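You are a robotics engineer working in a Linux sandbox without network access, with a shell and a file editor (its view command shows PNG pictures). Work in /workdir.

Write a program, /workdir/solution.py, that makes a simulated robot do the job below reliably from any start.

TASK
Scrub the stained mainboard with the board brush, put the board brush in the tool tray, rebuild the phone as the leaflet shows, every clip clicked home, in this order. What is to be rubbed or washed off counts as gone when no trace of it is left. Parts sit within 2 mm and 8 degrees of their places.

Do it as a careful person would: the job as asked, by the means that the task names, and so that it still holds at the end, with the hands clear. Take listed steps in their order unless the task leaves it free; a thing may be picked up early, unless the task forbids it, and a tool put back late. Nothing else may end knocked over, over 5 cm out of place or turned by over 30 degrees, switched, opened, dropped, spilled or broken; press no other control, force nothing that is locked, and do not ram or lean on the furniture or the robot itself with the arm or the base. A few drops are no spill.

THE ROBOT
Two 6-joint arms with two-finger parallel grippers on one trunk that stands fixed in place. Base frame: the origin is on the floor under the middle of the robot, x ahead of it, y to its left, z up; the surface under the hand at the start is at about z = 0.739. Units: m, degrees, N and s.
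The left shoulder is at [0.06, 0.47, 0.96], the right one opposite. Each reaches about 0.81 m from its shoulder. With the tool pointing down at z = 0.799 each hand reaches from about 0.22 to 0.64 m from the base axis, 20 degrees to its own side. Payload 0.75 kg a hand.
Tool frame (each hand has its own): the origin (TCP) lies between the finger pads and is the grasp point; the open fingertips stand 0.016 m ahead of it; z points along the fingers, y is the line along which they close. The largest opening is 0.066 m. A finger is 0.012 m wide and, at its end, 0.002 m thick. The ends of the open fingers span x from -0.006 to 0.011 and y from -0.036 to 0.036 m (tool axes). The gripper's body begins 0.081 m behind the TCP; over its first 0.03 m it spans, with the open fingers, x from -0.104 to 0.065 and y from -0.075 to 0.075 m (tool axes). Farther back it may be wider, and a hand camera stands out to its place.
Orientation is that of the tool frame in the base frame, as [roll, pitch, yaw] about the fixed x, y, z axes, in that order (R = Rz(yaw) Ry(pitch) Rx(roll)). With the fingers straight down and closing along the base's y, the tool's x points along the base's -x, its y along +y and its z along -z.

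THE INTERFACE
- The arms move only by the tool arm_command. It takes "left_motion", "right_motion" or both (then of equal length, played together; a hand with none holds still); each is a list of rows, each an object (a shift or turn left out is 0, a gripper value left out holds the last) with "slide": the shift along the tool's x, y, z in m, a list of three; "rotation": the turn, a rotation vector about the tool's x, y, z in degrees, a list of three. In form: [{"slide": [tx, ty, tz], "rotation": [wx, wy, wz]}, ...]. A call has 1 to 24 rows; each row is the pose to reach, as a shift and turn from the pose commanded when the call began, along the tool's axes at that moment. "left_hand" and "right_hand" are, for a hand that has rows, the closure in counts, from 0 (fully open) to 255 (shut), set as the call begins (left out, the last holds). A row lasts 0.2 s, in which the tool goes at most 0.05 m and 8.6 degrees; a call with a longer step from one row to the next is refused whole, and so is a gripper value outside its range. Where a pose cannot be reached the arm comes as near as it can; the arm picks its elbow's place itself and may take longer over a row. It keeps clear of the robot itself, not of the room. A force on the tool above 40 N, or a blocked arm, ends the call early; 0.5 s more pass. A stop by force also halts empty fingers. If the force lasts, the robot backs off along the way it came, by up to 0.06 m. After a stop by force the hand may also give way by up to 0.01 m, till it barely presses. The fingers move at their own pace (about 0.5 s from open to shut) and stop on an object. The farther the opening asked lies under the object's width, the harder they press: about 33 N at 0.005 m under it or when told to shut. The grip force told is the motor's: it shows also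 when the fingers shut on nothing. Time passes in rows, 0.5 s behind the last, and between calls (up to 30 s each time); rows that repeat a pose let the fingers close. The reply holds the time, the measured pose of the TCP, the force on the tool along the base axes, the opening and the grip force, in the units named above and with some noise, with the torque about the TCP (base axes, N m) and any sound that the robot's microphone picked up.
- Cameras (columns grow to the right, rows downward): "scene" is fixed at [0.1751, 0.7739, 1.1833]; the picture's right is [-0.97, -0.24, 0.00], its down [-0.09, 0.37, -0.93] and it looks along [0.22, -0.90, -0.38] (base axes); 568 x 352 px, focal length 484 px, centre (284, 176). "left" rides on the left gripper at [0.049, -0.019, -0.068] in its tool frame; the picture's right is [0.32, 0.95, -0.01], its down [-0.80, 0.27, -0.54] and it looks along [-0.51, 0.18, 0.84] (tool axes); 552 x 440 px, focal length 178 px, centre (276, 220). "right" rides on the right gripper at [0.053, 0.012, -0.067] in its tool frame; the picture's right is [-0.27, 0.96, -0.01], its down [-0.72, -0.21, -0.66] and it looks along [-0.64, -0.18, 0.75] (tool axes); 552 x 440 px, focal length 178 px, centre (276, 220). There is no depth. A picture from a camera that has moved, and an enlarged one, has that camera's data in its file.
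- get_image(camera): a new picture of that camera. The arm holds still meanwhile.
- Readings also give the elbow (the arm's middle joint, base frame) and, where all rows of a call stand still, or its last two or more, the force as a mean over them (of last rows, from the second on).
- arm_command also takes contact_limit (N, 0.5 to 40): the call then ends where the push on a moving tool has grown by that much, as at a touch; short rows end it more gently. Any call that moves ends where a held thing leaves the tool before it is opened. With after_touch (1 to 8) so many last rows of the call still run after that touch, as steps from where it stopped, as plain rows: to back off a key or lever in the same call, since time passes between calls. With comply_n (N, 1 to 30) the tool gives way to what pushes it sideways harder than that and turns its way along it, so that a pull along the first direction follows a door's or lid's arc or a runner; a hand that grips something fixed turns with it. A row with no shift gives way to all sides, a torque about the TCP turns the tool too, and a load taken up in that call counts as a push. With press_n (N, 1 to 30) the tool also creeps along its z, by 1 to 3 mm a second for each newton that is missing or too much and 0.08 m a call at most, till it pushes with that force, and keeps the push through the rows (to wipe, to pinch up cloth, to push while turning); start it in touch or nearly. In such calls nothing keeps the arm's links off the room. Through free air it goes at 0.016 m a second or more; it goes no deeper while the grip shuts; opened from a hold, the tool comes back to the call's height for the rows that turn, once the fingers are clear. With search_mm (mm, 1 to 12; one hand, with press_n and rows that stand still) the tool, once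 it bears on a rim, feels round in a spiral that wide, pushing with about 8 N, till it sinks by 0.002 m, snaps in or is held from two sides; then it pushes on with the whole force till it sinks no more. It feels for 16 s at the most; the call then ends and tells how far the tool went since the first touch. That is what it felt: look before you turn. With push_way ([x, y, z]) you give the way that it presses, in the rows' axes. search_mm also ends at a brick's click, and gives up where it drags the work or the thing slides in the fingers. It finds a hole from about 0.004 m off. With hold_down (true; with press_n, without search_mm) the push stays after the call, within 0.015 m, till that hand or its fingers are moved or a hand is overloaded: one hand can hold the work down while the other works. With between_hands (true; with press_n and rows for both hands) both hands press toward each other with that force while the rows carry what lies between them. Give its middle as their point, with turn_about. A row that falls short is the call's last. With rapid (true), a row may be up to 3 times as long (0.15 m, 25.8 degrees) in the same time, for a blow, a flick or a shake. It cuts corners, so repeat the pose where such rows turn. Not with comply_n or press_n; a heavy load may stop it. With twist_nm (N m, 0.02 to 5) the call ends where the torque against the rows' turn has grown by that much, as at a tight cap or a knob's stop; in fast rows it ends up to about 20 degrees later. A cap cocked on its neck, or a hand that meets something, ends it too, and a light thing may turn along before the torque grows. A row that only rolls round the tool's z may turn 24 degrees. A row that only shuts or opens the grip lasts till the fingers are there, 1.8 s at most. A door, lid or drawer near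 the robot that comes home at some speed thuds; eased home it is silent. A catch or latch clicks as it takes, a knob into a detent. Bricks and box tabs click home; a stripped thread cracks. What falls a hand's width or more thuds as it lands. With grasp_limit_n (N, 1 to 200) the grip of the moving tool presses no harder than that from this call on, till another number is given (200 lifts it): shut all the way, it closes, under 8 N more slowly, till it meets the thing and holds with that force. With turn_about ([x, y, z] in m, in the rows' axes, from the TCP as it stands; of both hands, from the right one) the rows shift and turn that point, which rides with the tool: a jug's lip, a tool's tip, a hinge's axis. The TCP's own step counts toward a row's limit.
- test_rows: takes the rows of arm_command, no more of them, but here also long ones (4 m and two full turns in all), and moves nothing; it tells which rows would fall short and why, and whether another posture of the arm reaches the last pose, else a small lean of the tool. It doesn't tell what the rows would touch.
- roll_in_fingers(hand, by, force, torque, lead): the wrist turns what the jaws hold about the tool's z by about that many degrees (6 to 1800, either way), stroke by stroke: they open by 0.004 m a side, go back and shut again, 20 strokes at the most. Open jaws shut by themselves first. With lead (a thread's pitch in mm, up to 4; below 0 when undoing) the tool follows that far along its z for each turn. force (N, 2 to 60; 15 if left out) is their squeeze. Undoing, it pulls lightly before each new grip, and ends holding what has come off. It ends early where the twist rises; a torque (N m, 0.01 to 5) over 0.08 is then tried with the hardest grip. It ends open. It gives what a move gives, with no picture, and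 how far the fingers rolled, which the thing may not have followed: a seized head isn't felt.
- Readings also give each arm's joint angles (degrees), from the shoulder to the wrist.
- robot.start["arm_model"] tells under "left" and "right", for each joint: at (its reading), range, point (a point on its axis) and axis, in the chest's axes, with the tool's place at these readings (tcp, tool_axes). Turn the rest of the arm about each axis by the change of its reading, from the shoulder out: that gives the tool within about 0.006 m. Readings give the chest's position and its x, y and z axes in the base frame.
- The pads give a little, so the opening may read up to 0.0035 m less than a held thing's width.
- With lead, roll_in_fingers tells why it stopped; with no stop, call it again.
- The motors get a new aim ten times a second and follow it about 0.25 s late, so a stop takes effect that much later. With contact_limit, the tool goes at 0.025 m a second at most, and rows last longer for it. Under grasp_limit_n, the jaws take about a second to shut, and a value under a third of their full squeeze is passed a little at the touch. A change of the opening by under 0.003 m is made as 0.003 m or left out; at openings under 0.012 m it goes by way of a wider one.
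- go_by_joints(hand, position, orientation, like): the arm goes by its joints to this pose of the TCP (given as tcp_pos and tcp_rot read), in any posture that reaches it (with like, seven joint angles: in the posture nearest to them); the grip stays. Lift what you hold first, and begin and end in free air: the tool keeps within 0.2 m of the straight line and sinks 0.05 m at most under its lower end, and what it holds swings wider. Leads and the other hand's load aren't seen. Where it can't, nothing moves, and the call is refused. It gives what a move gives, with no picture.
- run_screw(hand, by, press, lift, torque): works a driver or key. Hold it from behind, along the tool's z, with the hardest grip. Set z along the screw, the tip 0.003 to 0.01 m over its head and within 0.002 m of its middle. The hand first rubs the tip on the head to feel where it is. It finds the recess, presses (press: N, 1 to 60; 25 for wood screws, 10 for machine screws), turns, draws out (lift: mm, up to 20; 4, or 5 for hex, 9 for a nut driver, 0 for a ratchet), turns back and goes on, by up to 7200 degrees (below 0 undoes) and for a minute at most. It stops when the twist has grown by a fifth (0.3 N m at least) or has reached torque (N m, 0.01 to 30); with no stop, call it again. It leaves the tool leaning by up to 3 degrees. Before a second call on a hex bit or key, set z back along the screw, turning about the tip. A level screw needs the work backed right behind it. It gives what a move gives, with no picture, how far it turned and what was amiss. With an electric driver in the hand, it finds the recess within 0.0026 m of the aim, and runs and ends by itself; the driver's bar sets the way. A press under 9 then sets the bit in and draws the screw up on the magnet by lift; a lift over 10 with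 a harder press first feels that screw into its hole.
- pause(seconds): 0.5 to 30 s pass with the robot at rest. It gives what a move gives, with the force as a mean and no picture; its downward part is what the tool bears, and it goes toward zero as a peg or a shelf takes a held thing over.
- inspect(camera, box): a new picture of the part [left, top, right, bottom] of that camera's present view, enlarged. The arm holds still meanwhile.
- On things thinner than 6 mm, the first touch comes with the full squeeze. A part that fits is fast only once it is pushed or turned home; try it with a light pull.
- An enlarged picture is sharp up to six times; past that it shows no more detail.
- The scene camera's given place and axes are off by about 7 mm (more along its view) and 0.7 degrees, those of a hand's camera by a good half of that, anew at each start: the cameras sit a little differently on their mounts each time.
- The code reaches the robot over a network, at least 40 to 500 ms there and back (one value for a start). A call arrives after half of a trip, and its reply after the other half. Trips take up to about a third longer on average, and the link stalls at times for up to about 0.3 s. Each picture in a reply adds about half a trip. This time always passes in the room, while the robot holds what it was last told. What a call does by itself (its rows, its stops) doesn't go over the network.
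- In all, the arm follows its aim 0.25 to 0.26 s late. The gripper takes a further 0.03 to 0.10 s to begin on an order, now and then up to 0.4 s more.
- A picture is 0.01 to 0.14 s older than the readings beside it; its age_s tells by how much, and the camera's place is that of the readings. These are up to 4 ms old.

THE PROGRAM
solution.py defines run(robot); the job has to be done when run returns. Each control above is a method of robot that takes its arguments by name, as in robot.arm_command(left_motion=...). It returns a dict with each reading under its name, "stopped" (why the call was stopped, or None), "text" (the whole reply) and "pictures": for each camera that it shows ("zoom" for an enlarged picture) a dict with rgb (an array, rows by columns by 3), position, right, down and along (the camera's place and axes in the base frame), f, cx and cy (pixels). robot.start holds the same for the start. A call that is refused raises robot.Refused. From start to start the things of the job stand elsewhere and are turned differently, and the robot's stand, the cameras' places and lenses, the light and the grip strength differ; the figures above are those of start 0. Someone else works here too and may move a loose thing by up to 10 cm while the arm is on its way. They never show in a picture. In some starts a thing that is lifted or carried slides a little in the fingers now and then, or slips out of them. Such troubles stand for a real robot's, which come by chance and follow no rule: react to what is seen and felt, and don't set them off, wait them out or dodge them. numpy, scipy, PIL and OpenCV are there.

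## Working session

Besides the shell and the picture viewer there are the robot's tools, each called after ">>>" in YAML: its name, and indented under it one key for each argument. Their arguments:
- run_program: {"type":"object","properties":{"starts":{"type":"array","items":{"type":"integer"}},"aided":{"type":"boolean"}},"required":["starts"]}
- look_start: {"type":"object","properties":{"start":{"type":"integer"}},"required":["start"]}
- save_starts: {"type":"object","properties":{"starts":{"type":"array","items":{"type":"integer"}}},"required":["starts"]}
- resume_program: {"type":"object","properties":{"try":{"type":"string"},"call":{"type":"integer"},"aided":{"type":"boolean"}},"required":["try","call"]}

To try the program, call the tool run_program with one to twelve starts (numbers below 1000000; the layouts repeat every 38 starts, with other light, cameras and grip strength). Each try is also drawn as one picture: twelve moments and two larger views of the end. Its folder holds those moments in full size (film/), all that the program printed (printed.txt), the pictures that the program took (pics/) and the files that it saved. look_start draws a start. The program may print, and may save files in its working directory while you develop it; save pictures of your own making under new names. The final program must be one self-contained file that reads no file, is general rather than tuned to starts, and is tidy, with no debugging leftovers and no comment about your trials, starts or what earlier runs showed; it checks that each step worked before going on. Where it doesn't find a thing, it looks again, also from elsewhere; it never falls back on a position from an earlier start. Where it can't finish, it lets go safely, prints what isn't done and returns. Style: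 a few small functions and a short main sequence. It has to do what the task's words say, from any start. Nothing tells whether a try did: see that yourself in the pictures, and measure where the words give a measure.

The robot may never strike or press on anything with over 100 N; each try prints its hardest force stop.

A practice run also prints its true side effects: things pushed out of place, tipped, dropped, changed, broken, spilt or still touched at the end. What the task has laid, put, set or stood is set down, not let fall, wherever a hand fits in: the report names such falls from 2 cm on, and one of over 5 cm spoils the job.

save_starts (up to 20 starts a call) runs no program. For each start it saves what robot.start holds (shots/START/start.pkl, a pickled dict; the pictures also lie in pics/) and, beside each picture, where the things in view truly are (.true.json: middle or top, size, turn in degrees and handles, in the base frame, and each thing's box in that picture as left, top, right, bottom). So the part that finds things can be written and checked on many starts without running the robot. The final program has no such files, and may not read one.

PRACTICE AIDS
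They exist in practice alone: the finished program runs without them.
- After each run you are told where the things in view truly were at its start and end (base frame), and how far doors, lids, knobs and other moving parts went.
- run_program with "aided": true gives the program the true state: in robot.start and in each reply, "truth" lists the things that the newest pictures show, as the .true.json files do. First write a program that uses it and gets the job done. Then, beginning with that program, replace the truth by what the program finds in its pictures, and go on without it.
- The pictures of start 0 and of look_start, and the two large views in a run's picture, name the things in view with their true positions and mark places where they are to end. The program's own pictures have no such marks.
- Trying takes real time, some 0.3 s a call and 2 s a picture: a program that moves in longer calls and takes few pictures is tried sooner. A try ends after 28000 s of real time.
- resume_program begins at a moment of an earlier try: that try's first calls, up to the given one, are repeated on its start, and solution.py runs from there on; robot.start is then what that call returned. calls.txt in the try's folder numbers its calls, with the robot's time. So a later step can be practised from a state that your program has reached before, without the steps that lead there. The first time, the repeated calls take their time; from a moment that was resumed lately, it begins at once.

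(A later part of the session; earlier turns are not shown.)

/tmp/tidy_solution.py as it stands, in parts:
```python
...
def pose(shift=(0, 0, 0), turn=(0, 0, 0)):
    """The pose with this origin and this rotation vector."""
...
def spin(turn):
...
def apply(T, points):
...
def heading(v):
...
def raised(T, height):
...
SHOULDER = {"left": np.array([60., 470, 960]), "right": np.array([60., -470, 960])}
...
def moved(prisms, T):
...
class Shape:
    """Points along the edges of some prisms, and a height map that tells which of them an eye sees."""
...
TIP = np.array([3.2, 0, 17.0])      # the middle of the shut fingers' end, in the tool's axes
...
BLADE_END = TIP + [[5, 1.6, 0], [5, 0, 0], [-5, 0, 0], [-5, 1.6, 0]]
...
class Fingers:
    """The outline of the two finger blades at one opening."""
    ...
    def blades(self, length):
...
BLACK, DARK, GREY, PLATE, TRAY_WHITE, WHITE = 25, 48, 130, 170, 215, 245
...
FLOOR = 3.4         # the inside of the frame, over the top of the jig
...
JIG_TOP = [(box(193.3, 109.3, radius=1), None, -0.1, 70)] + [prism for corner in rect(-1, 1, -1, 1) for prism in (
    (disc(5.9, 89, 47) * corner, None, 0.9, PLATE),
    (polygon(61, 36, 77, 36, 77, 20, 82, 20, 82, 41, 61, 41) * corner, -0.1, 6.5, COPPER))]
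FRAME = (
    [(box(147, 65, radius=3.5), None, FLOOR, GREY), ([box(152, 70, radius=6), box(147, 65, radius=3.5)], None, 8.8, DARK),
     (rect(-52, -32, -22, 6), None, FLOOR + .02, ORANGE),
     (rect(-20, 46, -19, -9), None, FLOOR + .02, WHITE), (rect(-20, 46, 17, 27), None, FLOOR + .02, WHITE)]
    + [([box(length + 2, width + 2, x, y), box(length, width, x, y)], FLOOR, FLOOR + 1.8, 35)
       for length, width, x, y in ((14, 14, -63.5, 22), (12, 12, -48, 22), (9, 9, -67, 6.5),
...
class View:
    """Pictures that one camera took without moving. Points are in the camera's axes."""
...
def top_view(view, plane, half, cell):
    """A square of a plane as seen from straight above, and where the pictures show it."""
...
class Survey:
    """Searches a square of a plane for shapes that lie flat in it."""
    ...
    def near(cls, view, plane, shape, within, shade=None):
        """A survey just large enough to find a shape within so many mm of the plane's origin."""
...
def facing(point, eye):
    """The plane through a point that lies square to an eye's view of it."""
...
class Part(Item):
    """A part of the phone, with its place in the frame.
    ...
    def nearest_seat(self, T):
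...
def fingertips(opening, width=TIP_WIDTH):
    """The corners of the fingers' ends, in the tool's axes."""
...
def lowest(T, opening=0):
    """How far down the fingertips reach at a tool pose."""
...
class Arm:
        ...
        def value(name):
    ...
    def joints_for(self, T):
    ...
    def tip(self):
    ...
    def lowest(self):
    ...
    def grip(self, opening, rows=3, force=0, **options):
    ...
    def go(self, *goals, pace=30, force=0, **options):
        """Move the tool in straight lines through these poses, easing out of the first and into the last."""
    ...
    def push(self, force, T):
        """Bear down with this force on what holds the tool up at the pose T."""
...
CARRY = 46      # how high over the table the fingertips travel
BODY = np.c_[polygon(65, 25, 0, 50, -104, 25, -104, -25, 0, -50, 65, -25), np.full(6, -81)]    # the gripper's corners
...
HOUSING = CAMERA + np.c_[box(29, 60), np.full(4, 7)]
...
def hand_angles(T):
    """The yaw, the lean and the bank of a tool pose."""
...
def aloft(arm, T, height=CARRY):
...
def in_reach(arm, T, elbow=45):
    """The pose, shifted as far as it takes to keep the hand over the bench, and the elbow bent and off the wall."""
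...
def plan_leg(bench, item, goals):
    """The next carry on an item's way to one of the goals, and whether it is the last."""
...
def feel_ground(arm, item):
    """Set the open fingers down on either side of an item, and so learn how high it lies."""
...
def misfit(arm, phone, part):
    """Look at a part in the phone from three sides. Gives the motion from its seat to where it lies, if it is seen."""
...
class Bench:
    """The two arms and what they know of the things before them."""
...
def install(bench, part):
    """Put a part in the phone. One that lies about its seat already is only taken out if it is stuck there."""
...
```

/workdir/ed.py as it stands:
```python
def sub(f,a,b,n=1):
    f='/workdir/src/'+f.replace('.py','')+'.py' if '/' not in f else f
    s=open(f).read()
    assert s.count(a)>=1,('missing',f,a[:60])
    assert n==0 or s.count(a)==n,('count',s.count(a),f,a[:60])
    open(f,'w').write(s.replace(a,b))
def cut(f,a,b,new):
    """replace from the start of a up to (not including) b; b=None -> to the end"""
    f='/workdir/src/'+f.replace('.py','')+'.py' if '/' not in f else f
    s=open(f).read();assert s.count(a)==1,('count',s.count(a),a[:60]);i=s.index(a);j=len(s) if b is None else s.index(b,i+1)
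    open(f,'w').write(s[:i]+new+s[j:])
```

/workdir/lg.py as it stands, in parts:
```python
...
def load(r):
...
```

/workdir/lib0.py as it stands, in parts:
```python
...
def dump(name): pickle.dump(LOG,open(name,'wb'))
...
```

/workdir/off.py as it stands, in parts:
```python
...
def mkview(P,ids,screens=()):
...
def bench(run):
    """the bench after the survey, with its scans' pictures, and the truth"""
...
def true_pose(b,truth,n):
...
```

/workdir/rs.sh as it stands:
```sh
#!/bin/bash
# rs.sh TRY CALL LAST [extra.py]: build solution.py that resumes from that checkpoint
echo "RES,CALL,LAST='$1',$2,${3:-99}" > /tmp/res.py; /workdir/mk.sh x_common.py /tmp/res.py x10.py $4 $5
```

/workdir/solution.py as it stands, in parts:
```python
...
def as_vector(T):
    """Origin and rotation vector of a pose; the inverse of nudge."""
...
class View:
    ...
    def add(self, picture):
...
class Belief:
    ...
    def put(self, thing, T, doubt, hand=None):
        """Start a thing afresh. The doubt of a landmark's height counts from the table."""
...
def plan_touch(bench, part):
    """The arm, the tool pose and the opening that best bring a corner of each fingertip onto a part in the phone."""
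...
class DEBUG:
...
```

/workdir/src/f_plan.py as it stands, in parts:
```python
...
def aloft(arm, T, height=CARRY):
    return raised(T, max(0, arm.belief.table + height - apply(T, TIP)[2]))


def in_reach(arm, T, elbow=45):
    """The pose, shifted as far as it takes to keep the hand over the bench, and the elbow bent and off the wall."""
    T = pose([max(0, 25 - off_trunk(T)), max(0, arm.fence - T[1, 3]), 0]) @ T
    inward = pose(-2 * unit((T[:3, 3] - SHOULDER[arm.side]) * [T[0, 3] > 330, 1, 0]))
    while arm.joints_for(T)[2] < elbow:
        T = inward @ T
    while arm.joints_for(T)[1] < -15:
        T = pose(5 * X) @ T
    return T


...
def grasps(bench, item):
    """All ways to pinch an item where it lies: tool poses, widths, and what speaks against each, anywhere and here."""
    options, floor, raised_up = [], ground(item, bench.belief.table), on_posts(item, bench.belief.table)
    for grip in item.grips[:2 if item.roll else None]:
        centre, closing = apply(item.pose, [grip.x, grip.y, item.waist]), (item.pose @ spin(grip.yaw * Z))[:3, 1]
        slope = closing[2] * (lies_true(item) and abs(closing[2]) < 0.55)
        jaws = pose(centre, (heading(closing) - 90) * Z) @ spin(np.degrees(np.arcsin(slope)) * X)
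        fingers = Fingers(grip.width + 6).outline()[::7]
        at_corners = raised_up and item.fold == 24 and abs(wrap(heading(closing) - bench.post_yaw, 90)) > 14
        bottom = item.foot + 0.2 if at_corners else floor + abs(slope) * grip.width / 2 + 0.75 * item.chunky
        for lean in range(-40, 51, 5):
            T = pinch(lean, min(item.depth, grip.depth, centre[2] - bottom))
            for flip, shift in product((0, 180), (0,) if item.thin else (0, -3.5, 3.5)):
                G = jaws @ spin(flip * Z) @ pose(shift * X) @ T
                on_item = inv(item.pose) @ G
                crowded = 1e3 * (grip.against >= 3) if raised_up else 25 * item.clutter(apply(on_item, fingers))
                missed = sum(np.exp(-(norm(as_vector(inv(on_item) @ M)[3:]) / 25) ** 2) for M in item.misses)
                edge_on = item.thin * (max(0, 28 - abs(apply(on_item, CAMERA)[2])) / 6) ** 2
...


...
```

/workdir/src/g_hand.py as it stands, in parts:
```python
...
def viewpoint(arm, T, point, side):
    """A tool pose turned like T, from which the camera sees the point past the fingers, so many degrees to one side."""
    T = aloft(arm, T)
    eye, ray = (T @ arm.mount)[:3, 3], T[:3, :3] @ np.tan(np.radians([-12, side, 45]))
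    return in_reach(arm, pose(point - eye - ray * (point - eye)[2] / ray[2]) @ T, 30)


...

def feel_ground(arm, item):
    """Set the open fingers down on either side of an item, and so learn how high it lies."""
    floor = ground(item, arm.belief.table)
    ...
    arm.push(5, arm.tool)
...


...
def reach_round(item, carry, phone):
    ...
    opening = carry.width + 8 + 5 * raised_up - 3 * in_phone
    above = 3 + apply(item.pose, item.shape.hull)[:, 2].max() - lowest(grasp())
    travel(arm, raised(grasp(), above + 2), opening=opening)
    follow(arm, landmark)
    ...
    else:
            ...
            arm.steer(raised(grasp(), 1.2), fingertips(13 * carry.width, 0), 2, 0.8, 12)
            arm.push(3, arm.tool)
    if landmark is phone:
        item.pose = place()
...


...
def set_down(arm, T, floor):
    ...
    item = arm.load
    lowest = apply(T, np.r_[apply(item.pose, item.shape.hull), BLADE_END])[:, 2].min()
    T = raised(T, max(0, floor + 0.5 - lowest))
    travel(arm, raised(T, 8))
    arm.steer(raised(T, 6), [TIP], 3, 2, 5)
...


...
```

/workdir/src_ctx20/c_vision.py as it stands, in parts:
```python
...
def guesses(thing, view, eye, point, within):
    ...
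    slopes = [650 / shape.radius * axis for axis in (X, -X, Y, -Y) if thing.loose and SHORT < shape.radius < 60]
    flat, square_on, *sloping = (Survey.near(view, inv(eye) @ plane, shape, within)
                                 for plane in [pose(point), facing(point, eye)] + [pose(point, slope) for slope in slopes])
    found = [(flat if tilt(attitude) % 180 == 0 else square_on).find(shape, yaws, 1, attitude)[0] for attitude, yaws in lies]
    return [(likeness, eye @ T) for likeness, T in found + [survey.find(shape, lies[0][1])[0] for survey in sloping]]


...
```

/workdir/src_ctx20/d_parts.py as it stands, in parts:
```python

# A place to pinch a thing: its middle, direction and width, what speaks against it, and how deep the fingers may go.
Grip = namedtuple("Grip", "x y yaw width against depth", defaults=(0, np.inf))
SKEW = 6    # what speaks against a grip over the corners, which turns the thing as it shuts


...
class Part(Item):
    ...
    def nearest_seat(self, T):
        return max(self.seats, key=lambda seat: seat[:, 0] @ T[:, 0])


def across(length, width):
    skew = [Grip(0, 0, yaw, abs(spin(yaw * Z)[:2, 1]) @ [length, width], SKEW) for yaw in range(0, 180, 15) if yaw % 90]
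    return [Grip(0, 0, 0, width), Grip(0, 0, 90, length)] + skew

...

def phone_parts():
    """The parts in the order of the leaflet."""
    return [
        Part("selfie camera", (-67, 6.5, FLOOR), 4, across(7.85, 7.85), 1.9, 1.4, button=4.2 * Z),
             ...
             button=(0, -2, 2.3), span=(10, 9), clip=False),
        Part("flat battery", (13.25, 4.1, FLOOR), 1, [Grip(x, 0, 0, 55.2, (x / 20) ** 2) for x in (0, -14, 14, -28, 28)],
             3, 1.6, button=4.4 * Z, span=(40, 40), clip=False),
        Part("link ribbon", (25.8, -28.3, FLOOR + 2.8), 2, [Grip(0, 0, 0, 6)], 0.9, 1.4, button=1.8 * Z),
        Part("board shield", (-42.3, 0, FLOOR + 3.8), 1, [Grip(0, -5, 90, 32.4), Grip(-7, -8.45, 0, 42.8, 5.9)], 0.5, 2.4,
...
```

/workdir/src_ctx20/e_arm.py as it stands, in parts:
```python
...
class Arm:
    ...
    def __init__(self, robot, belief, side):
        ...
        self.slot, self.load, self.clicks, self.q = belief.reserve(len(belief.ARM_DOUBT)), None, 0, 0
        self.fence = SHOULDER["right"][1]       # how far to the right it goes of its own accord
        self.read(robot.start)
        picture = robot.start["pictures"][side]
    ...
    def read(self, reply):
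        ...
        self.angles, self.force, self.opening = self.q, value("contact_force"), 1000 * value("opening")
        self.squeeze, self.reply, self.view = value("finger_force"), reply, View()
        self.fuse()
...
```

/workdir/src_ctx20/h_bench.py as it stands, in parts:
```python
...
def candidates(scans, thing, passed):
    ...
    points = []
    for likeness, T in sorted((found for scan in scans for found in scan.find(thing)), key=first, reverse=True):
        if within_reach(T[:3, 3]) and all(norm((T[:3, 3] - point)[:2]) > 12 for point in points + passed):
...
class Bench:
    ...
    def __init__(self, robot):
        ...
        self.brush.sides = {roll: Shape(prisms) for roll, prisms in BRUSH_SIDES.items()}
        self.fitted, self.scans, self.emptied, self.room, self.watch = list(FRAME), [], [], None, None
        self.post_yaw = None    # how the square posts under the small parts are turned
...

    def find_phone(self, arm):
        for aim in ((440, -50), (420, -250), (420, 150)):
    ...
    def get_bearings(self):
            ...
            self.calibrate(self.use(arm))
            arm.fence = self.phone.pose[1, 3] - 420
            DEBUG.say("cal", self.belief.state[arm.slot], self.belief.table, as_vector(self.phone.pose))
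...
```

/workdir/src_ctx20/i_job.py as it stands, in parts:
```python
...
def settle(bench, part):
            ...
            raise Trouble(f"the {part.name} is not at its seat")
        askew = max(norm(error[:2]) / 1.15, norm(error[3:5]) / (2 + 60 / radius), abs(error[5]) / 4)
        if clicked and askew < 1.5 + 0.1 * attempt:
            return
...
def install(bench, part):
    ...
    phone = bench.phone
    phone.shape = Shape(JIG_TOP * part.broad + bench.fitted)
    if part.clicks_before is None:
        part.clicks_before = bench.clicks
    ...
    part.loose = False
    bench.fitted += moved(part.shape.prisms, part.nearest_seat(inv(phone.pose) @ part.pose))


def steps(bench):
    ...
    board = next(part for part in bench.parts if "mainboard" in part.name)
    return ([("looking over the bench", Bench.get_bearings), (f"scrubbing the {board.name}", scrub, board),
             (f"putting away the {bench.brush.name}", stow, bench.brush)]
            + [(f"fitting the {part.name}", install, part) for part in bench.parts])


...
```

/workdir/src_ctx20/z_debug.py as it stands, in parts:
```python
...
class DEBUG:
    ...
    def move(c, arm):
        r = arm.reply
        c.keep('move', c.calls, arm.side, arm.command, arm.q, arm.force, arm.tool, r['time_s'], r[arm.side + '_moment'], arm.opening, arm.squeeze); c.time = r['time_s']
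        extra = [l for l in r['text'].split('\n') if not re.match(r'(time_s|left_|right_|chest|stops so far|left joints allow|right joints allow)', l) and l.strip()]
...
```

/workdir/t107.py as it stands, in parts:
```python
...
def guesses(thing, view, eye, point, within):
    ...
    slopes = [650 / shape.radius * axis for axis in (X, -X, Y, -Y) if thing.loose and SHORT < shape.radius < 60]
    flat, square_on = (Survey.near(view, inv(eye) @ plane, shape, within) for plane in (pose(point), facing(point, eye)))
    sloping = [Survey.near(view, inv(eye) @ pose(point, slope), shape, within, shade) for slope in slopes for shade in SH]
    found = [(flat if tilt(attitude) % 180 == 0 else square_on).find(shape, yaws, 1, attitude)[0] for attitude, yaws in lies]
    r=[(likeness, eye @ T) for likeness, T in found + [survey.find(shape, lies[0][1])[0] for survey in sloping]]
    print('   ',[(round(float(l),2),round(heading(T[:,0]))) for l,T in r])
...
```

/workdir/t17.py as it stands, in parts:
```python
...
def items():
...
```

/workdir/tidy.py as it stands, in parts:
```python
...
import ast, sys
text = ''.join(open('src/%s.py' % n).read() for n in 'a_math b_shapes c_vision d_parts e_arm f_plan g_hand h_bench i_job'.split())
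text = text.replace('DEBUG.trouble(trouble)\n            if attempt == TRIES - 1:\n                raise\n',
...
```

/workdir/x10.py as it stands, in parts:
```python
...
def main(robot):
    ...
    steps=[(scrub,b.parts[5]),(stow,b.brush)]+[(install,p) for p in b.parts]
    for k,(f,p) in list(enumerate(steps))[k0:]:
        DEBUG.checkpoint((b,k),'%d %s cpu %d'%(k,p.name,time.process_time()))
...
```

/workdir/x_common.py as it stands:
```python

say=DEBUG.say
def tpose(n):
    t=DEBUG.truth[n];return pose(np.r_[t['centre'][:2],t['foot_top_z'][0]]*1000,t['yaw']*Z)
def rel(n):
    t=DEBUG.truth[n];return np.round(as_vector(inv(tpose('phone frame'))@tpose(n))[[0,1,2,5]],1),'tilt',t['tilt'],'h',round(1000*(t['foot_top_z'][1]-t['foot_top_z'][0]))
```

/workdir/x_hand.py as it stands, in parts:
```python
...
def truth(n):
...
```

```bash
cd /workdir; cat > t108.py <<'EOF'
import json,cv2,numpy as np,pickle
out=[[],[]]
for s in (24,2000,2038,2076,2114,2152,2190,2228,2266):
    T={}
    for c in ('scene','left','right'):
        j=json.load(open('shots/%d/pics/000_%s.true.json'%(s,c)))
        for t in (j if isinstance(j,list) else j.get('things',j.get('truth'))): T[t['name']]=t
    m=T.get('main camera');print(s,m and m['centre'],{k:v for k,v in T.get('screen cloth',{}).items() if 'corner' in k})
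    P=pickle.load(open('shots/%d/start.pkl'%s,'rb'))['pictures']
    for k,c in enumerate(('scene','left')):
        p=P[c];d=np.array(m['centre'] if m else [.453,.344,.74])-p['position'];u=np.array([d@p['right'],d@p['down']])/(d@p['along'])*p['f']+[p['cx'],p['cy']]
        out[k].append(cv2.resize(cv2.getRectSubPix(p['rgb'][...,::-1].copy(),(60,60),tuple(map(float,u))),(180,180),interpolation=cv2.INTER_CUBIC))
cv2.imwrite('v/a.png',np.vstack([np.hstack(o) for o in out]))
EOF
timeout 60 python3 t108.py
```

```text
24 [0.453, 0.344, 0.739] {}
2000 [0.453, 0.344, 0.739] {}
2038 [0.453, 0.344, 0.739] {}
2076 None {}
2114 [0.453, 0.344, 0.739] {}
2152 [0.453, 0.344, 0.739] {}
2190 [0.453, 0.344, 0.739] {}
2228 [0.453, 0.344, 0.739] {}
2266 [0.453, 0.344, 0.739] {}
```

View /workdir/v/a.png

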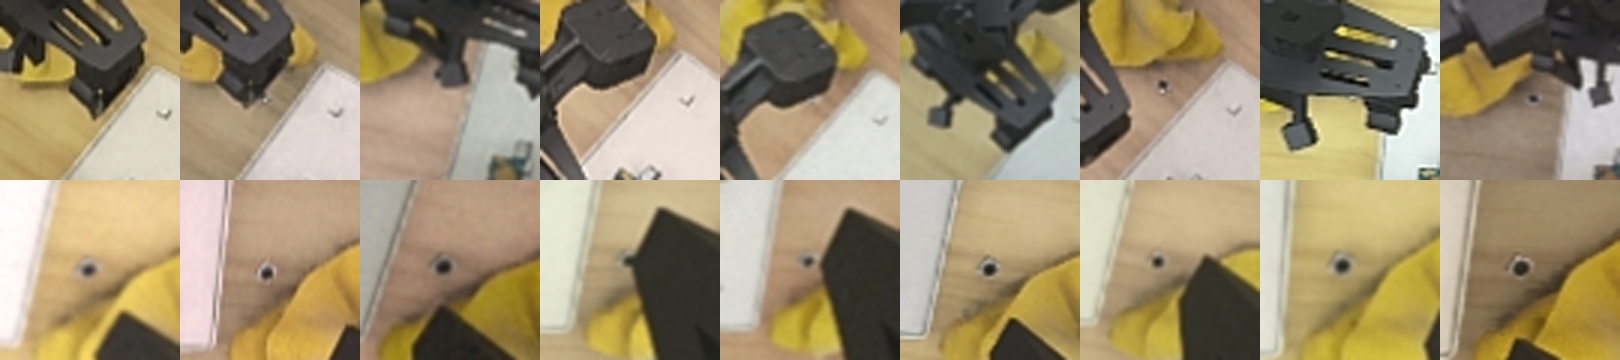

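```bash
cd /workdir; cat > t109.py <<'EOF'
from off import *
L=lg.load('049_start442');pt=np.array([455,350,740.]);out=[];call=0
for m in L:
    if m[0]=='move':
        call=m[1];tip=apply(m[6],TIP);body=apply(m[6],np.r_[BODY,HOUSING])
        if call<1100 and tip[1]>250 and tip[2]<815: print(call,m[2],np.round(tip),np.round(hand_angles(m[6])),'body low',np.round(body[body[:,2].argmin()]),'op %.0f'%m[9])
    if m[0]=='pic' and call<1100:
        s=apply(inv(m[8]),pt);u=s[:2]/s[2]*m[2]+[m[3],m[4]]
        if s[2]>0 and 30<u[0]<520 and 30<u[1]<410 and (not out or call>out[-1][0]+3):
            v=mkview({1:m},[1]);im,_=top_view(v,inv(m[8])@pose(pt),80,.8);im=np.uint8((im[...,::-1]-12).clip(0,255)).copy();cv2.putText(im,str(call),(2,12),0,.45,(0,0,255));out.append((call,im))
out=[o[1] for o in out][-24:];out+=[0*out[0]]*(-len(out)%8)
cv2.imwrite('v/a.png',np.vstack([np.hstack(out[i:i+8]) for i in range(0,len(out),8)]))
EOF
timeout 100 python3 t109.py | tail -20; grep "CHECKPOINT\|plan" runs/049_start442/log.txt | head -16
```

```text
254 left [419. 250. 782.] [-43.  -3.   0.] body low [377. 248. 861.] op 10
255 left [438. 287. 780.] [-37.  -3.  -0.] body low [434. 328. 860.] op 10
282 left [367. 251. 758.] [-37.  -6.  -2.] body low [366. 293. 838.] op 9
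284 left [368. 252. 757.] [-37.  -6.  -2.] body low [367. 293. 837.] op 9
285 left [367. 252. 768.] [-37.  -6.  -2.] body low [367. 293. 848.] op 9
288 left [438. 285. 780.] [-37.  -3.  -0.] body low [434. 326. 860.] op 9
315 left [366. 252. 757.] [-37.  -6.  -2.] body low [366. 293. 837.] op 9
317 left [367. 253. 758.] [-37.  -7.  -2.] body low [368. 294. 838.] op 9
318 left [366. 253. 769.] [-37.  -7.  -2.] body low [367. 294. 849.] op 9
587 left [482. 393. 791.] [-18.  -0.  -0.] body low [461. 432. 869.] op 66
590 left [458. 311. 792.] [-18.  -0.  -0.] body low [435. 350. 870.] op 66
[169 198s] CHECKPOINT 0 stained mainboard cpu 23
[223 306s] plan board brush left direct [-80.   0.   0.] [-37.  -3.  -0.] 10.2 cost 0.4
[326 545s] CHECKPOINT 1 board brush cpu 46
[342 565s] plan board brush right direct [-260.   10.    0.] [-263.   10.    0.] 12 cost 0.3
[394 642s] CHECKPOINT 2 selfie camera cpu 60
[409 671s] plan selfie camera left direct [-11.  20.   0.] [-87.  20.  -0.] 7.85 cost 1.2
[525 823s] CHECKPOINT 3 coin motor cpu 66
[608 1023s] plan coin motor left STOP [-72.   0.   0.] [-72.   0.   0.] 9.8 cost 3.2
[663 1106s] plan coin motor right direct [ 53. -15.   0.] [-57. -15.  -0.] 9.8 cost 1.7
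[809 1318s] CHECKPOINT 4 earpiece cpu 222
[848 1412s] plan earpiece left direct [-59.  20.   0.] [-87.  20.  -0.] 13.8 cost 2.2
[971 1570s] CHECKPOINT 5 wide camera cpu 270
[983 1599s] plan wide camera right direct [16. 20.  0.] [ 3. 20.  0.] 10.75 cost 0.8
[1085 1742s] CHECKPOINT 6 main camera cpu 290
[1529 2732s] CHECKPOINT 7 stained mainboard cpu 705
[1542 2746s] plan stained mainboard left direct [-168.  -30.    0.] [-177.  -30.   -0.] 33.0 cost 5.8
```

View /workdir/v/a.png

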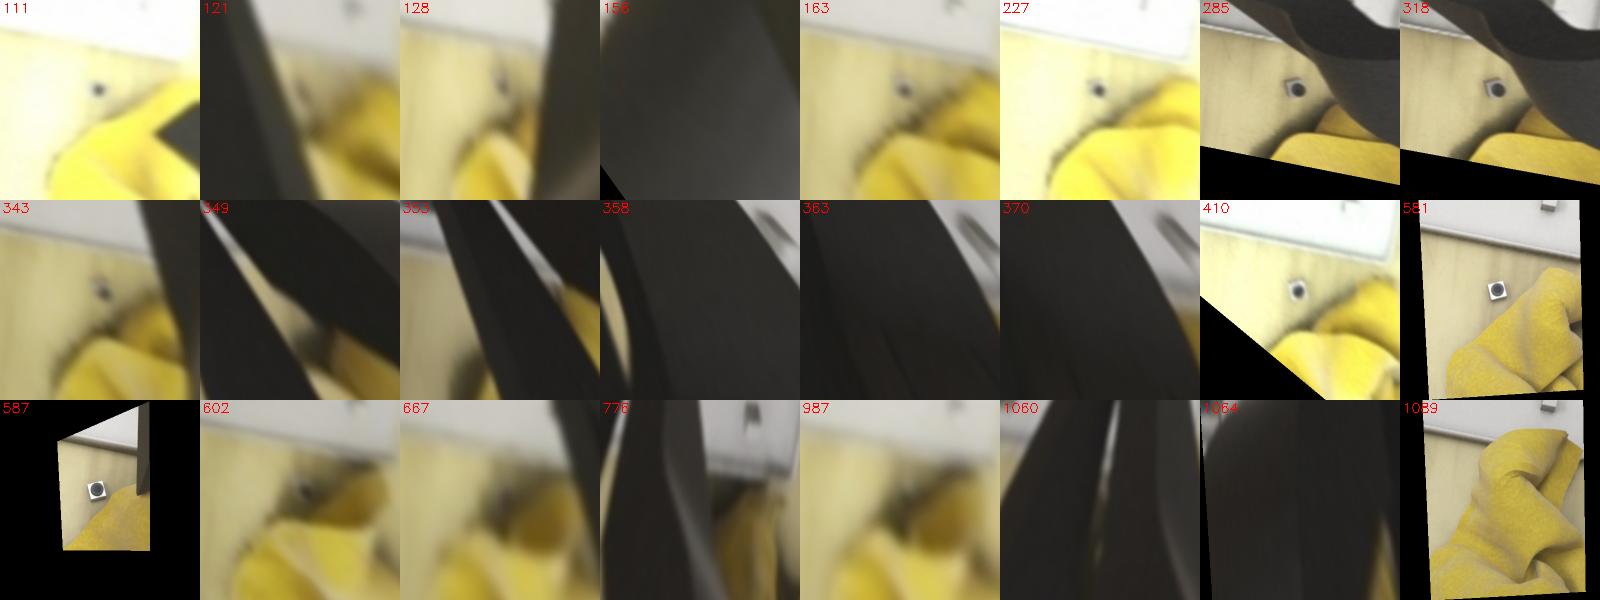

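```bash
cd /workdir; cat > t110.py <<'EOF'
import json,numpy as np,pickle,glob,re
S={}
for f in glob.glob('runs/04[3-9]*/'):
    c=sorted(glob.glob(f+'ck*.pkl'),key=lambda f:int(re.findall(r'ck(\d+)',f)[0]))
    l=int(re.findall(r'start(\d+)',f)[0])%38
    if c and l not in S: S[l]=pickle.load(open(c[0],'rb'))[4]
pickle.dump(S,open('layouts.pkl','wb'))
H={}
for l,T in sorted(S.items()):
    p=np.array(T['phone frame']['centre']);tab=T['phone jig']['foot_top_z'][0];c=T.get('screen cloth')
    if l==24: print(c)
    for n,t in T.items():
        if 'foot_top_z' in t and 'centre' in t and t['foot_top_z'][1]-tab>.035: H.setdefault(n,[]).append(np.r_[t['centre'][0],t['centre'][1]-p[1],t['foot_top_z'][1]-tab,max(t.get('size',[0])[:2])])
    if c: print(l,np.round((np.array(c['centre'])-p)[:2]*1000),[int(1000*np.linalg.norm((np.array(T[n]['centre'])-c['centre'])[:2])) for n in ('main camera','wide camera','stained mainboard') if n in T],[int(1000*(T[n]['centre'][1]-p[1])) for n in ('main camera','wide camera','stained mainboard') if n in T])
for n,h in H.items(): print(n,len(h),np.round(np.min(h,0)*1000),np.round(np.max(h,0)*1000))
EOF
timeout 120 python3 t110.py
```

```text
0 [167. 476.] [342, 261, 223] [257, 291, 304]
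1 [ 92. 496.] [415, 172, 242] [149, 330, 299]
2 [175. 467.] [117, 174, 233] [440, 293, 314]
3 [ 93. 503.] [162, 462, 235] [431, 86, 308]
4 [ 81. 510.] [163, 307, 227] [356, 254, 320]
5 [147. 492.] [325, 469, 216] [274, 170, 321]
6 [ -3. 511.] [466, 331, 247] [106, 223, 280]
7 [148. 492.] [422, 236, 232] [70, 435, 303]
8 [ 54. 504.] [340, 459, 238] [342, 47, 297]
9 [ 26. 506.] [242, 264, 228] [277, 286, 298]
10 [103. 502.] [184, 458, 230] [434, 102, 305]
11 [ 79. 513.] [313, 530, 220] [224, 27, 322]
12 [131. 493.] [358, 240, 230] [249, 338, 308]
13 [155. 479.] [302, 346, 234] [366, 139, 303]
14 [ 84. 507.] [373, 484, 232] [281, 66, 312]
15 [-28. 504.] [240, 144, 227] [264, 401, 290]
16 [ 85. 496.] [174, 478, 226] [327, 57, 306]
17 [-38. 507.] [359, 302, 231] [148, 328, 290]
18 [-186.  470.] [402, 303, 227] [84, 166, 243]
19 [ -3. 506.] [456, 377, 229] [56, 129, 297]
20 [  4. 500.] [339, 318, 227] [161, 214, 294]
21 [ -8. 505.] [211, 396, 221] [347, 156, 302]
22 [168. 485.] [102, 530, 232] [395, -45, 308]
23 [-28. 501.] [358, 418, 232] [154, 95, 285]
{'name': 'screen cloth', 'centre': [0.499, 0.437, 0.757], 'corners': [[0.418, 0.406, 0.745], [0.526, 0.336, 0.743], [0.6, 0.458, 0.742], [0.406, 0.493, 0.736]], 'top_z': 0.803, 'own_corners': [[0.6, 0.458, 0.742], [0.559, 0.472, 0.737], [0.406, 0.493, 0.736], [0.526, 0.336, 0.743]], 'lies_open': 0.24}
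24 [ 33. 510.] [103, 448, 242] [417, 91, 296]
25 [ 21. 504.] [442, 169, 229] [80, 402, 300]
26 [138. 490.] [217, 455, 227] [276, 36, 316]
27 [138. 490.] [371, 542, 245] [170, -4, 314]
28 [101. 496.] [346, 339, 231] [150, 281, 310]
29 [ 70. 503.] [326, 368, 225] [211, 158, 306]
30 [-16. 505.] [138, 583, 231] [368, -75, 291]
33 [ 46. 506.] [305, 240, 228] [259, 288, 306]
36 [ 15. 520.] [394, 182, 223] [129, 379, 314]
phone leaflet 19 [707. -41. 265. 420.] [816. 128. 266. 420.]
microscope stand 1 [604. 648. 243. 263.] [604. 648. 243. 263.]
```

```bash
cd /workdir; cp -r src src_ctx21; cat > e54.py <<'EOF'
from ed import *
# banked grips
sub('d_parts', '''# A place to pinch a thing: its middle, direction and width, what speaks against it, and how deep the fingers may go.
Grip = namedtuple("Grip", "x y yaw width against depth", defaults=(0, np.inf))
SKEW = 6    # what speaks against a grip over the corners, which turns the thing as it shuts
''', '''# A place to pinch a thing: its middle, direction and width, what speaks against it, how deep the fingers may go,
# and how far the hand banks, which lengthens its reach.
Grip = namedtuple("Grip", "x y yaw width against depth bank", defaults=(0, np.inf, 0))
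SKEW = 6    # what speaks against a grip that is not square to the thing, and may turn it as it shuts
''')
sub('d_parts', '''        Part("flat battery", (13.25, 4.1, FLOOR), 1, [Grip(x, 0, 0, 55.2, (x / 20) ** 2) for x in (0, -14, 14, -28, 28)],
             3, 1.6, button=4.4 * Z, span=(40, 40), clip=False),
''', '''        Part("flat battery", (13.25, 4.1, FLOOR), 1, BATTERY_GRIPS, 3, 1.6, button=4.4 * Z, span=(40, 40), clip=False),
''')
sub('d_parts', '''

def phone_parts():''', '''BATTERY_GRIPS = ([Grip(x, 0, 0, 55.2, (x / 20) ** 2) for x in (0, -14, 14, -28, 28)]
                 + [Grip(0, 0, 0, 55.2, SKEW + abs(bank) / 3, bank=bank) for bank in (-8, -5, 5, 8)])


def phone_parts():''')
sub('f_plan', '''        jaws = pose(centre, (heading(closing) - 90) * Z) @ spin(np.degrees(np.arcsin(slope)) * X)
''', '''        slope, centre = slope + np.radians(grip.bank), centre - np.radians(abs(grip.bank)) * grip.width / 2 * Z
        jaws = pose(centre, (heading(closing) - 90) * Z) @ spin(np.degrees(np.arcsin(slope)) * X)
''')
sub('f_plan', '''crowded = 1e3 * (grip.against >= 3) if raised_up else 25''', '''crowded = 1e3 * (grip.against >= 3) if raised_up or grip.bank else 25''')
sub('g_hand', '''[:, 2].max() - lowest(grasp())
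''', '''[:, 2].max() - lowest(grasp(), opening * flat)
''')
sub('g_hand', '''    lowest = apply(T, np.r_[apply(item.pose, item.shape.hull), BLADE_END])[:, 2].min()
    T = raised(T, max(0, floor + 0.5 - lowest))
''', '''    bottom = apply(T, np.vstack([apply(item.pose, item.shape.hull), *Fingers(arm.opening).blades(0)]))[:, 2].min()
    T = raised(T, max(0, floor + 0.5 - bottom))
''')
# dark metal
sub('c_vision', '''    flat, square_on, *sloping = (Survey.near(view, inv(eye) @ plane, shape, within)
                                 for plane in [pose(point), facing(point, eye)] + [pose(point, slope) for slope in slopes])
''', '''    flat, square_on = (Survey.near(view, inv(eye) @ plane, shape, within) for plane in (pose(point), facing(point, eye)))
    shades = (None, 2.4) if shape.colours[1].min() > np.log(WHITE) else (None,)     # bright metal darkens on a slope
    sloping = [Survey.near(view, inv(eye) @ pose(point, slope), shape, within, shade) for slope, shade in product(slopes, shades)]
''')
# the cloth
sub('e_arm', '''        self.fence = SHOULDER["right"][1]       # how far to the right it goes of its own accord
''', '''        self.work_y = -50       # the middle of the work; there may be a wall far to its right, and higher things to its left
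''')
sub('f_plan', '''    return raised(T, max(0, arm.belief.table + height - apply(T, TIP)[2]))
''', '''    """The pose, raised till the fingertips are this high, and clear of what lies beyond the trays."""
    _, y, z = apply(T, TIP) - [0, arm.work_y, arm.belief.table]
    return raised(T, max(z, height, CARRY + np.clip(y - 370, 0, 35)) - z)
''')
sub('f_plan', 'max(0, arm.fence - T[1, 3])', 'max(0, arm.work_y - 420 - T[1, 3])')
sub('h_bench', 'arm.fence = self.phone.pose[1, 3] - 420', 'arm.work_y = self.phone.pose[1, 3]')
sub('g_hand', '''    T = aloft(arm, T)
    eye, ray = (T @ arm.mount)[:3, 3], T[:3, :3] @ np.tan(np.radians([-12, side, 45]))
    return in_reach(arm, pose(point - eye - ray * (point - eye)[2] / ray[2]) @ T, 30)
''', '''    ray = T[:3, :3] @ np.tan(np.radians([-12, side, 45]))
    for _ in range(3):
        T = aloft(arm, T)
        way = point - (T @ arm.mount)[:3, 3]
        T = pose(way - ray * way[2] / ray[2]) @ T
    return in_reach(arm, T, 30)
''')
# back down after levelling
sub('g_hand', '''            arm.push(3, arm.tool)
    if landmark is phone:''', '''            feel_ground(arm, item)
    if landmark is phone:''')
# a second look at the loose parts
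sub('h_bench', 'self.watch = list(FRAME), [], [], None, None', 'self.watch = {}, [], [], None, None')
sub('h_bench', '''    def find_phone(self, arm):''', '''    def turn_to(self, part):
        """From now on, expect the phone to show all that has been fitted but this part."""
        others = [prisms for name, prisms in self.fitted.items() if name != part.name]
        self.phone.shape = Shape(sum(others, JIG_TOP * part.broad + FRAME))

    def find_phone(self, arm):''')
sub('i_job', '''    phone.shape = Shape(JIG_TOP * part.broad + bench.fitted)
''', '''    bench.turn_to(part)
''')
sub('i_job', '''    bench.fitted += moved(part.shape.prisms, part.nearest_seat(inv(phone.pose) @ part.pose))
''', '''    bench.fitted[part.name] = moved(part.shape.prisms, part.nearest_seat(inv(phone.pose) @ part.pose))


def check_seat(bench, part):
    """Put back a part that no clip holds, if it has been shaken out of its seat."""
    bench.turn_to(part)
    for _ in range(2 * (part.name in bench.fitted)):
        error = misfit(bench.arm, bench.phone, part)
        if error is None or part.askew(error) < 1.5:
            return
    bench.fitted.pop(part.name, None)
    install(bench, part)
''')
sub('i_job', '''        askew = max(norm(error[:2]) / 1.15, norm(error[3:5]) / (2 + 60 / radius), abs(error[5]) / 4)
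''', '''        askew = part.askew(error)
''')
sub('d_parts', '''seat[:, 0] @ T[:, 0])
''', '''seat[:, 0] @ T[:, 0])

    def askew(self, error):
        """A motion out of its seat, as a multiple of what it may seem to be off when it is home."""
        return max(norm(error[:2]) / 1.15, norm(error[3:5]) / (2 + 60 / self.shape.radius), abs(error[5]) / 4)
''')
sub('i_job', '''    return ([("looking over the bench", Bench.get_bearings), (f"scrubbing the {board.name}", scrub, board),
             (f"putting away the {bench.brush.name}", stow, bench.brush)]
            + [(f"fitting the {part.name}", install, part) for part in bench.parts])
''', '''    fitting = [(f"fitting the {part.name}", install, part) for part in bench.parts]
    checks = [(f"checking the {part.name}", check_seat, part) for part in bench.parts if part.small and not part.clip]
    cover = [part.broad for part in bench.parts].index(True)
    return [("looking over the bench", Bench.get_bearings), (f"scrubbing the {board.name}", scrub, board),
            (f"putting away the {bench.brush.name}", stow, bench.brush), *fitting[:cover], *checks, *fitting[cover:]]
''')
sub('h_bench', 'for likeness, T in sorted((found for', 'for _, T in sorted((found for')
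sub('e_arm', 'self.squeeze, self.reply, self.view = value("finger_force"), reply, View()', 'self.reply, self.view = reply, View()')
sub('z_debug', 'arm.opening, arm.squeeze)', "arm.opening, r[arm.side + '_finger_force'])")
EOF
python3 e54.py; sed -i 's/^    steps=\[(scrub.*/    todo=[s[1:] for s in steps(b)[1:]]/; s/enumerate(steps))/enumerate(todo))/' x10.py; ./rs.sh x 0; python3 names.py; grep -n "fence\|\.fitted" src/*.py x_common.py | cut -c1-120
cat >> off.py <<'EOF'
def upgrade(b):
    for a in b.arms:
        if hasattr(a,'fence'): a.work_y=a.fence+420
    if isinstance(b.fitted,list): b.fitted={'all':b.fitted[len(FRAME):]}
    for p,n in zip(b.parts,phone_parts()): p.grips=n.grips
    return b
_ck=ck
def ck(run,k): return upgrade(_ck(run,k))
EOF
cat > t111.py <<'EOF'
from off import *
import time
b=ck('049_start436',11);item=b.parts[8];b.arm.load=1;P0=item.pose
goals=[b.phone.pose@T for T in item.ways_in]
for dx in (0,8,16,24):
    item.pose=pose(dx*X)@P0;item.stops_made=0;t=time.time()
    c,direct=plan_leg(b,item,goals)
    print(dx,c.arm and (c.arm.side,direct,np.round(hand_angles(c.start)),np.round(hand_angles(c.end)),round(c.cost,1),np.round(c.arm.joints_for(c.start)),apply(c.start,fingertips(55.2,0))[1:3,2]-item.foot,np.round(c.end[:3,3])),'%.1fs'%(time.time()-t))
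EOF
timeout 100 python3 -u t111.py; timeout 250 python3 -u smoke.py 049_start442
```

```text
src/h_bench.py:90:        self.fitted, self.scans, self.emptied, self.room, self.watch = {}, [], [], None, None
src/h_bench.py:114:        others = [prisms for name, prisms in self.fitted.items() if name != part.name]
src/i_job.py:199:    bench.fitted[part.name] = moved(part.shape.prisms, part.nearest_seat(inv(phone.pose) @ part.pose))
src/i_job.py:205:    for _ in range(2 * (part.name in bench.fitted)):
src/i_job.py:209:    bench.fitted.pop(part.name, None)
0 ('right', np.False_, array([-247.,    0.,   -8.]), array([-247.,    0.,   -8.]), np.float64(1013.5), array([ 21.,  63.,  43.,  -0.,  66., -91.]), array([-6.29,  1.42]), array([318., -26., 752.])) 0.9s
8 ('right', np.False_, array([-247.,   -5.,   -8.]), array([-247.,   -5.,   -8.]), np.float64(1014.6), array([ 22.,  65.,  38.,  -6.,  69., -88.]), array([-5.79,  1.92]), array([317., -24., 752.])) 0.9s
16 None 0.8s
24 None 0.9s
scrubbing the stained mainboard the board brush gives way in the fingers 0s
fitting the selfie camera the selfie camera is not at its seat 2s
fitting the coin motor the coin motor is not at its seat 4s
fitting the earpiece the earpiece is not at its seat 1s
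fitting the wide camera the wide camera is not at its seat 2s
fitting the main camera the main camera is not at its seat 4s
fitting the stained mainboard the stained mainboard is not at its seat 3s
fitting the loudspeaker the loudspeaker is not at its seat 4s
fitting the charging board the charging board is not at its seat 3s
fitting the flat battery the flat battery is not at its seat 2s
fitting the link ribbon the link ribbon is not at its seat 1s
fitting the board shield the board shield is not at its seat 2s
fitting the fingerprint sensor the fingerprint sensor is not at its seat 1s
checking the coin motor the coin motor is not at its seat 4s
checking the earpiece the earpiece is not at its seat 1s
fitting the back cover the back cover is not at its seat 2s
fitting the camera bezel the camera bezel is not at its seat 2s
```

```bash
cd /workdir; mkdir -p /tmp/mc && cp solution.py off.py lg.py /tmp/mc/ && ln -sfn /workdir/runs /tmp/mc/runs; cat > /tmp/mc/t112.py <<'EOF'
from off import *
import re,time
rng=np.random.default_rng(1);done=set()
for f in sorted(glob.glob('runs/04[3-9]*/'),reverse=True):
    l=int(re.findall(r'start(\d+)',f)[0])%38
    if l in done: continue
    try: b=ck(f[5:-1],0)
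    except Exception as e: print('skip',f,e);continue
    done.add(l);truth=dict(DEBUG.truth);b.arm.load=1;b.post_yaw=truth['stained mainboard']['yaw'];P=b.phone.pose
    for rep in range(5):
        b.phone.pose=P;b.parts=phone_parts();b.fitted={};poses={p.name:true_pose(b,truth,p.name) for p in b.parts if p.name in truth}
        shift=pose([*rng.uniform(-20,20,2),0]);b.phone.pose=shift@P@spin(rng.uniform(-25,25)*Z)
        for p in b.parts:
            b.turn_to(p)
            if p.name in poses:
                b.belief.put(p,shift@poses[p.name]@spin((rng.uniform(-25,25)+180*rng.integers(2))*Z),np.ones(6));p.clutter=lambda P:0
                for k in range(3):
                    c,direct=plan_leg(b,p,[b.phone.pose@T for T in p.ways_in])
                    if c.arm: break
                if c.cost>25: print(l,p.name,'cost %.0f'%c.cost,np.round(as_vector(p.pose)[[0,1,5]]),np.round(as_vector(b.phone.pose)[[0,1,5]]),flush=True)
                p.pose=b.phone.pose@p.seats[0]
                try: plan_touch(b,p)
                except Trouble as t: print(l,t,np.round(as_vector(b.phone.pose)[[0,1,5]]),flush=True)
            b.fitted[p.name]=moved(p.shape.prisms,p.seats[0])
    print('layout',l,'done',flush=True)
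EOF
cd /tmp/mc; (OMP_NUM_THREADS=1 OPENBLAS_NUM_THREADS=1 nohup timeout 5000 python3 -u t112.py > /tmp/mc/out.txt 2>&1 &) ; sleep 25; cat /tmp/mc/out.txt
```

```text
(no output)
```

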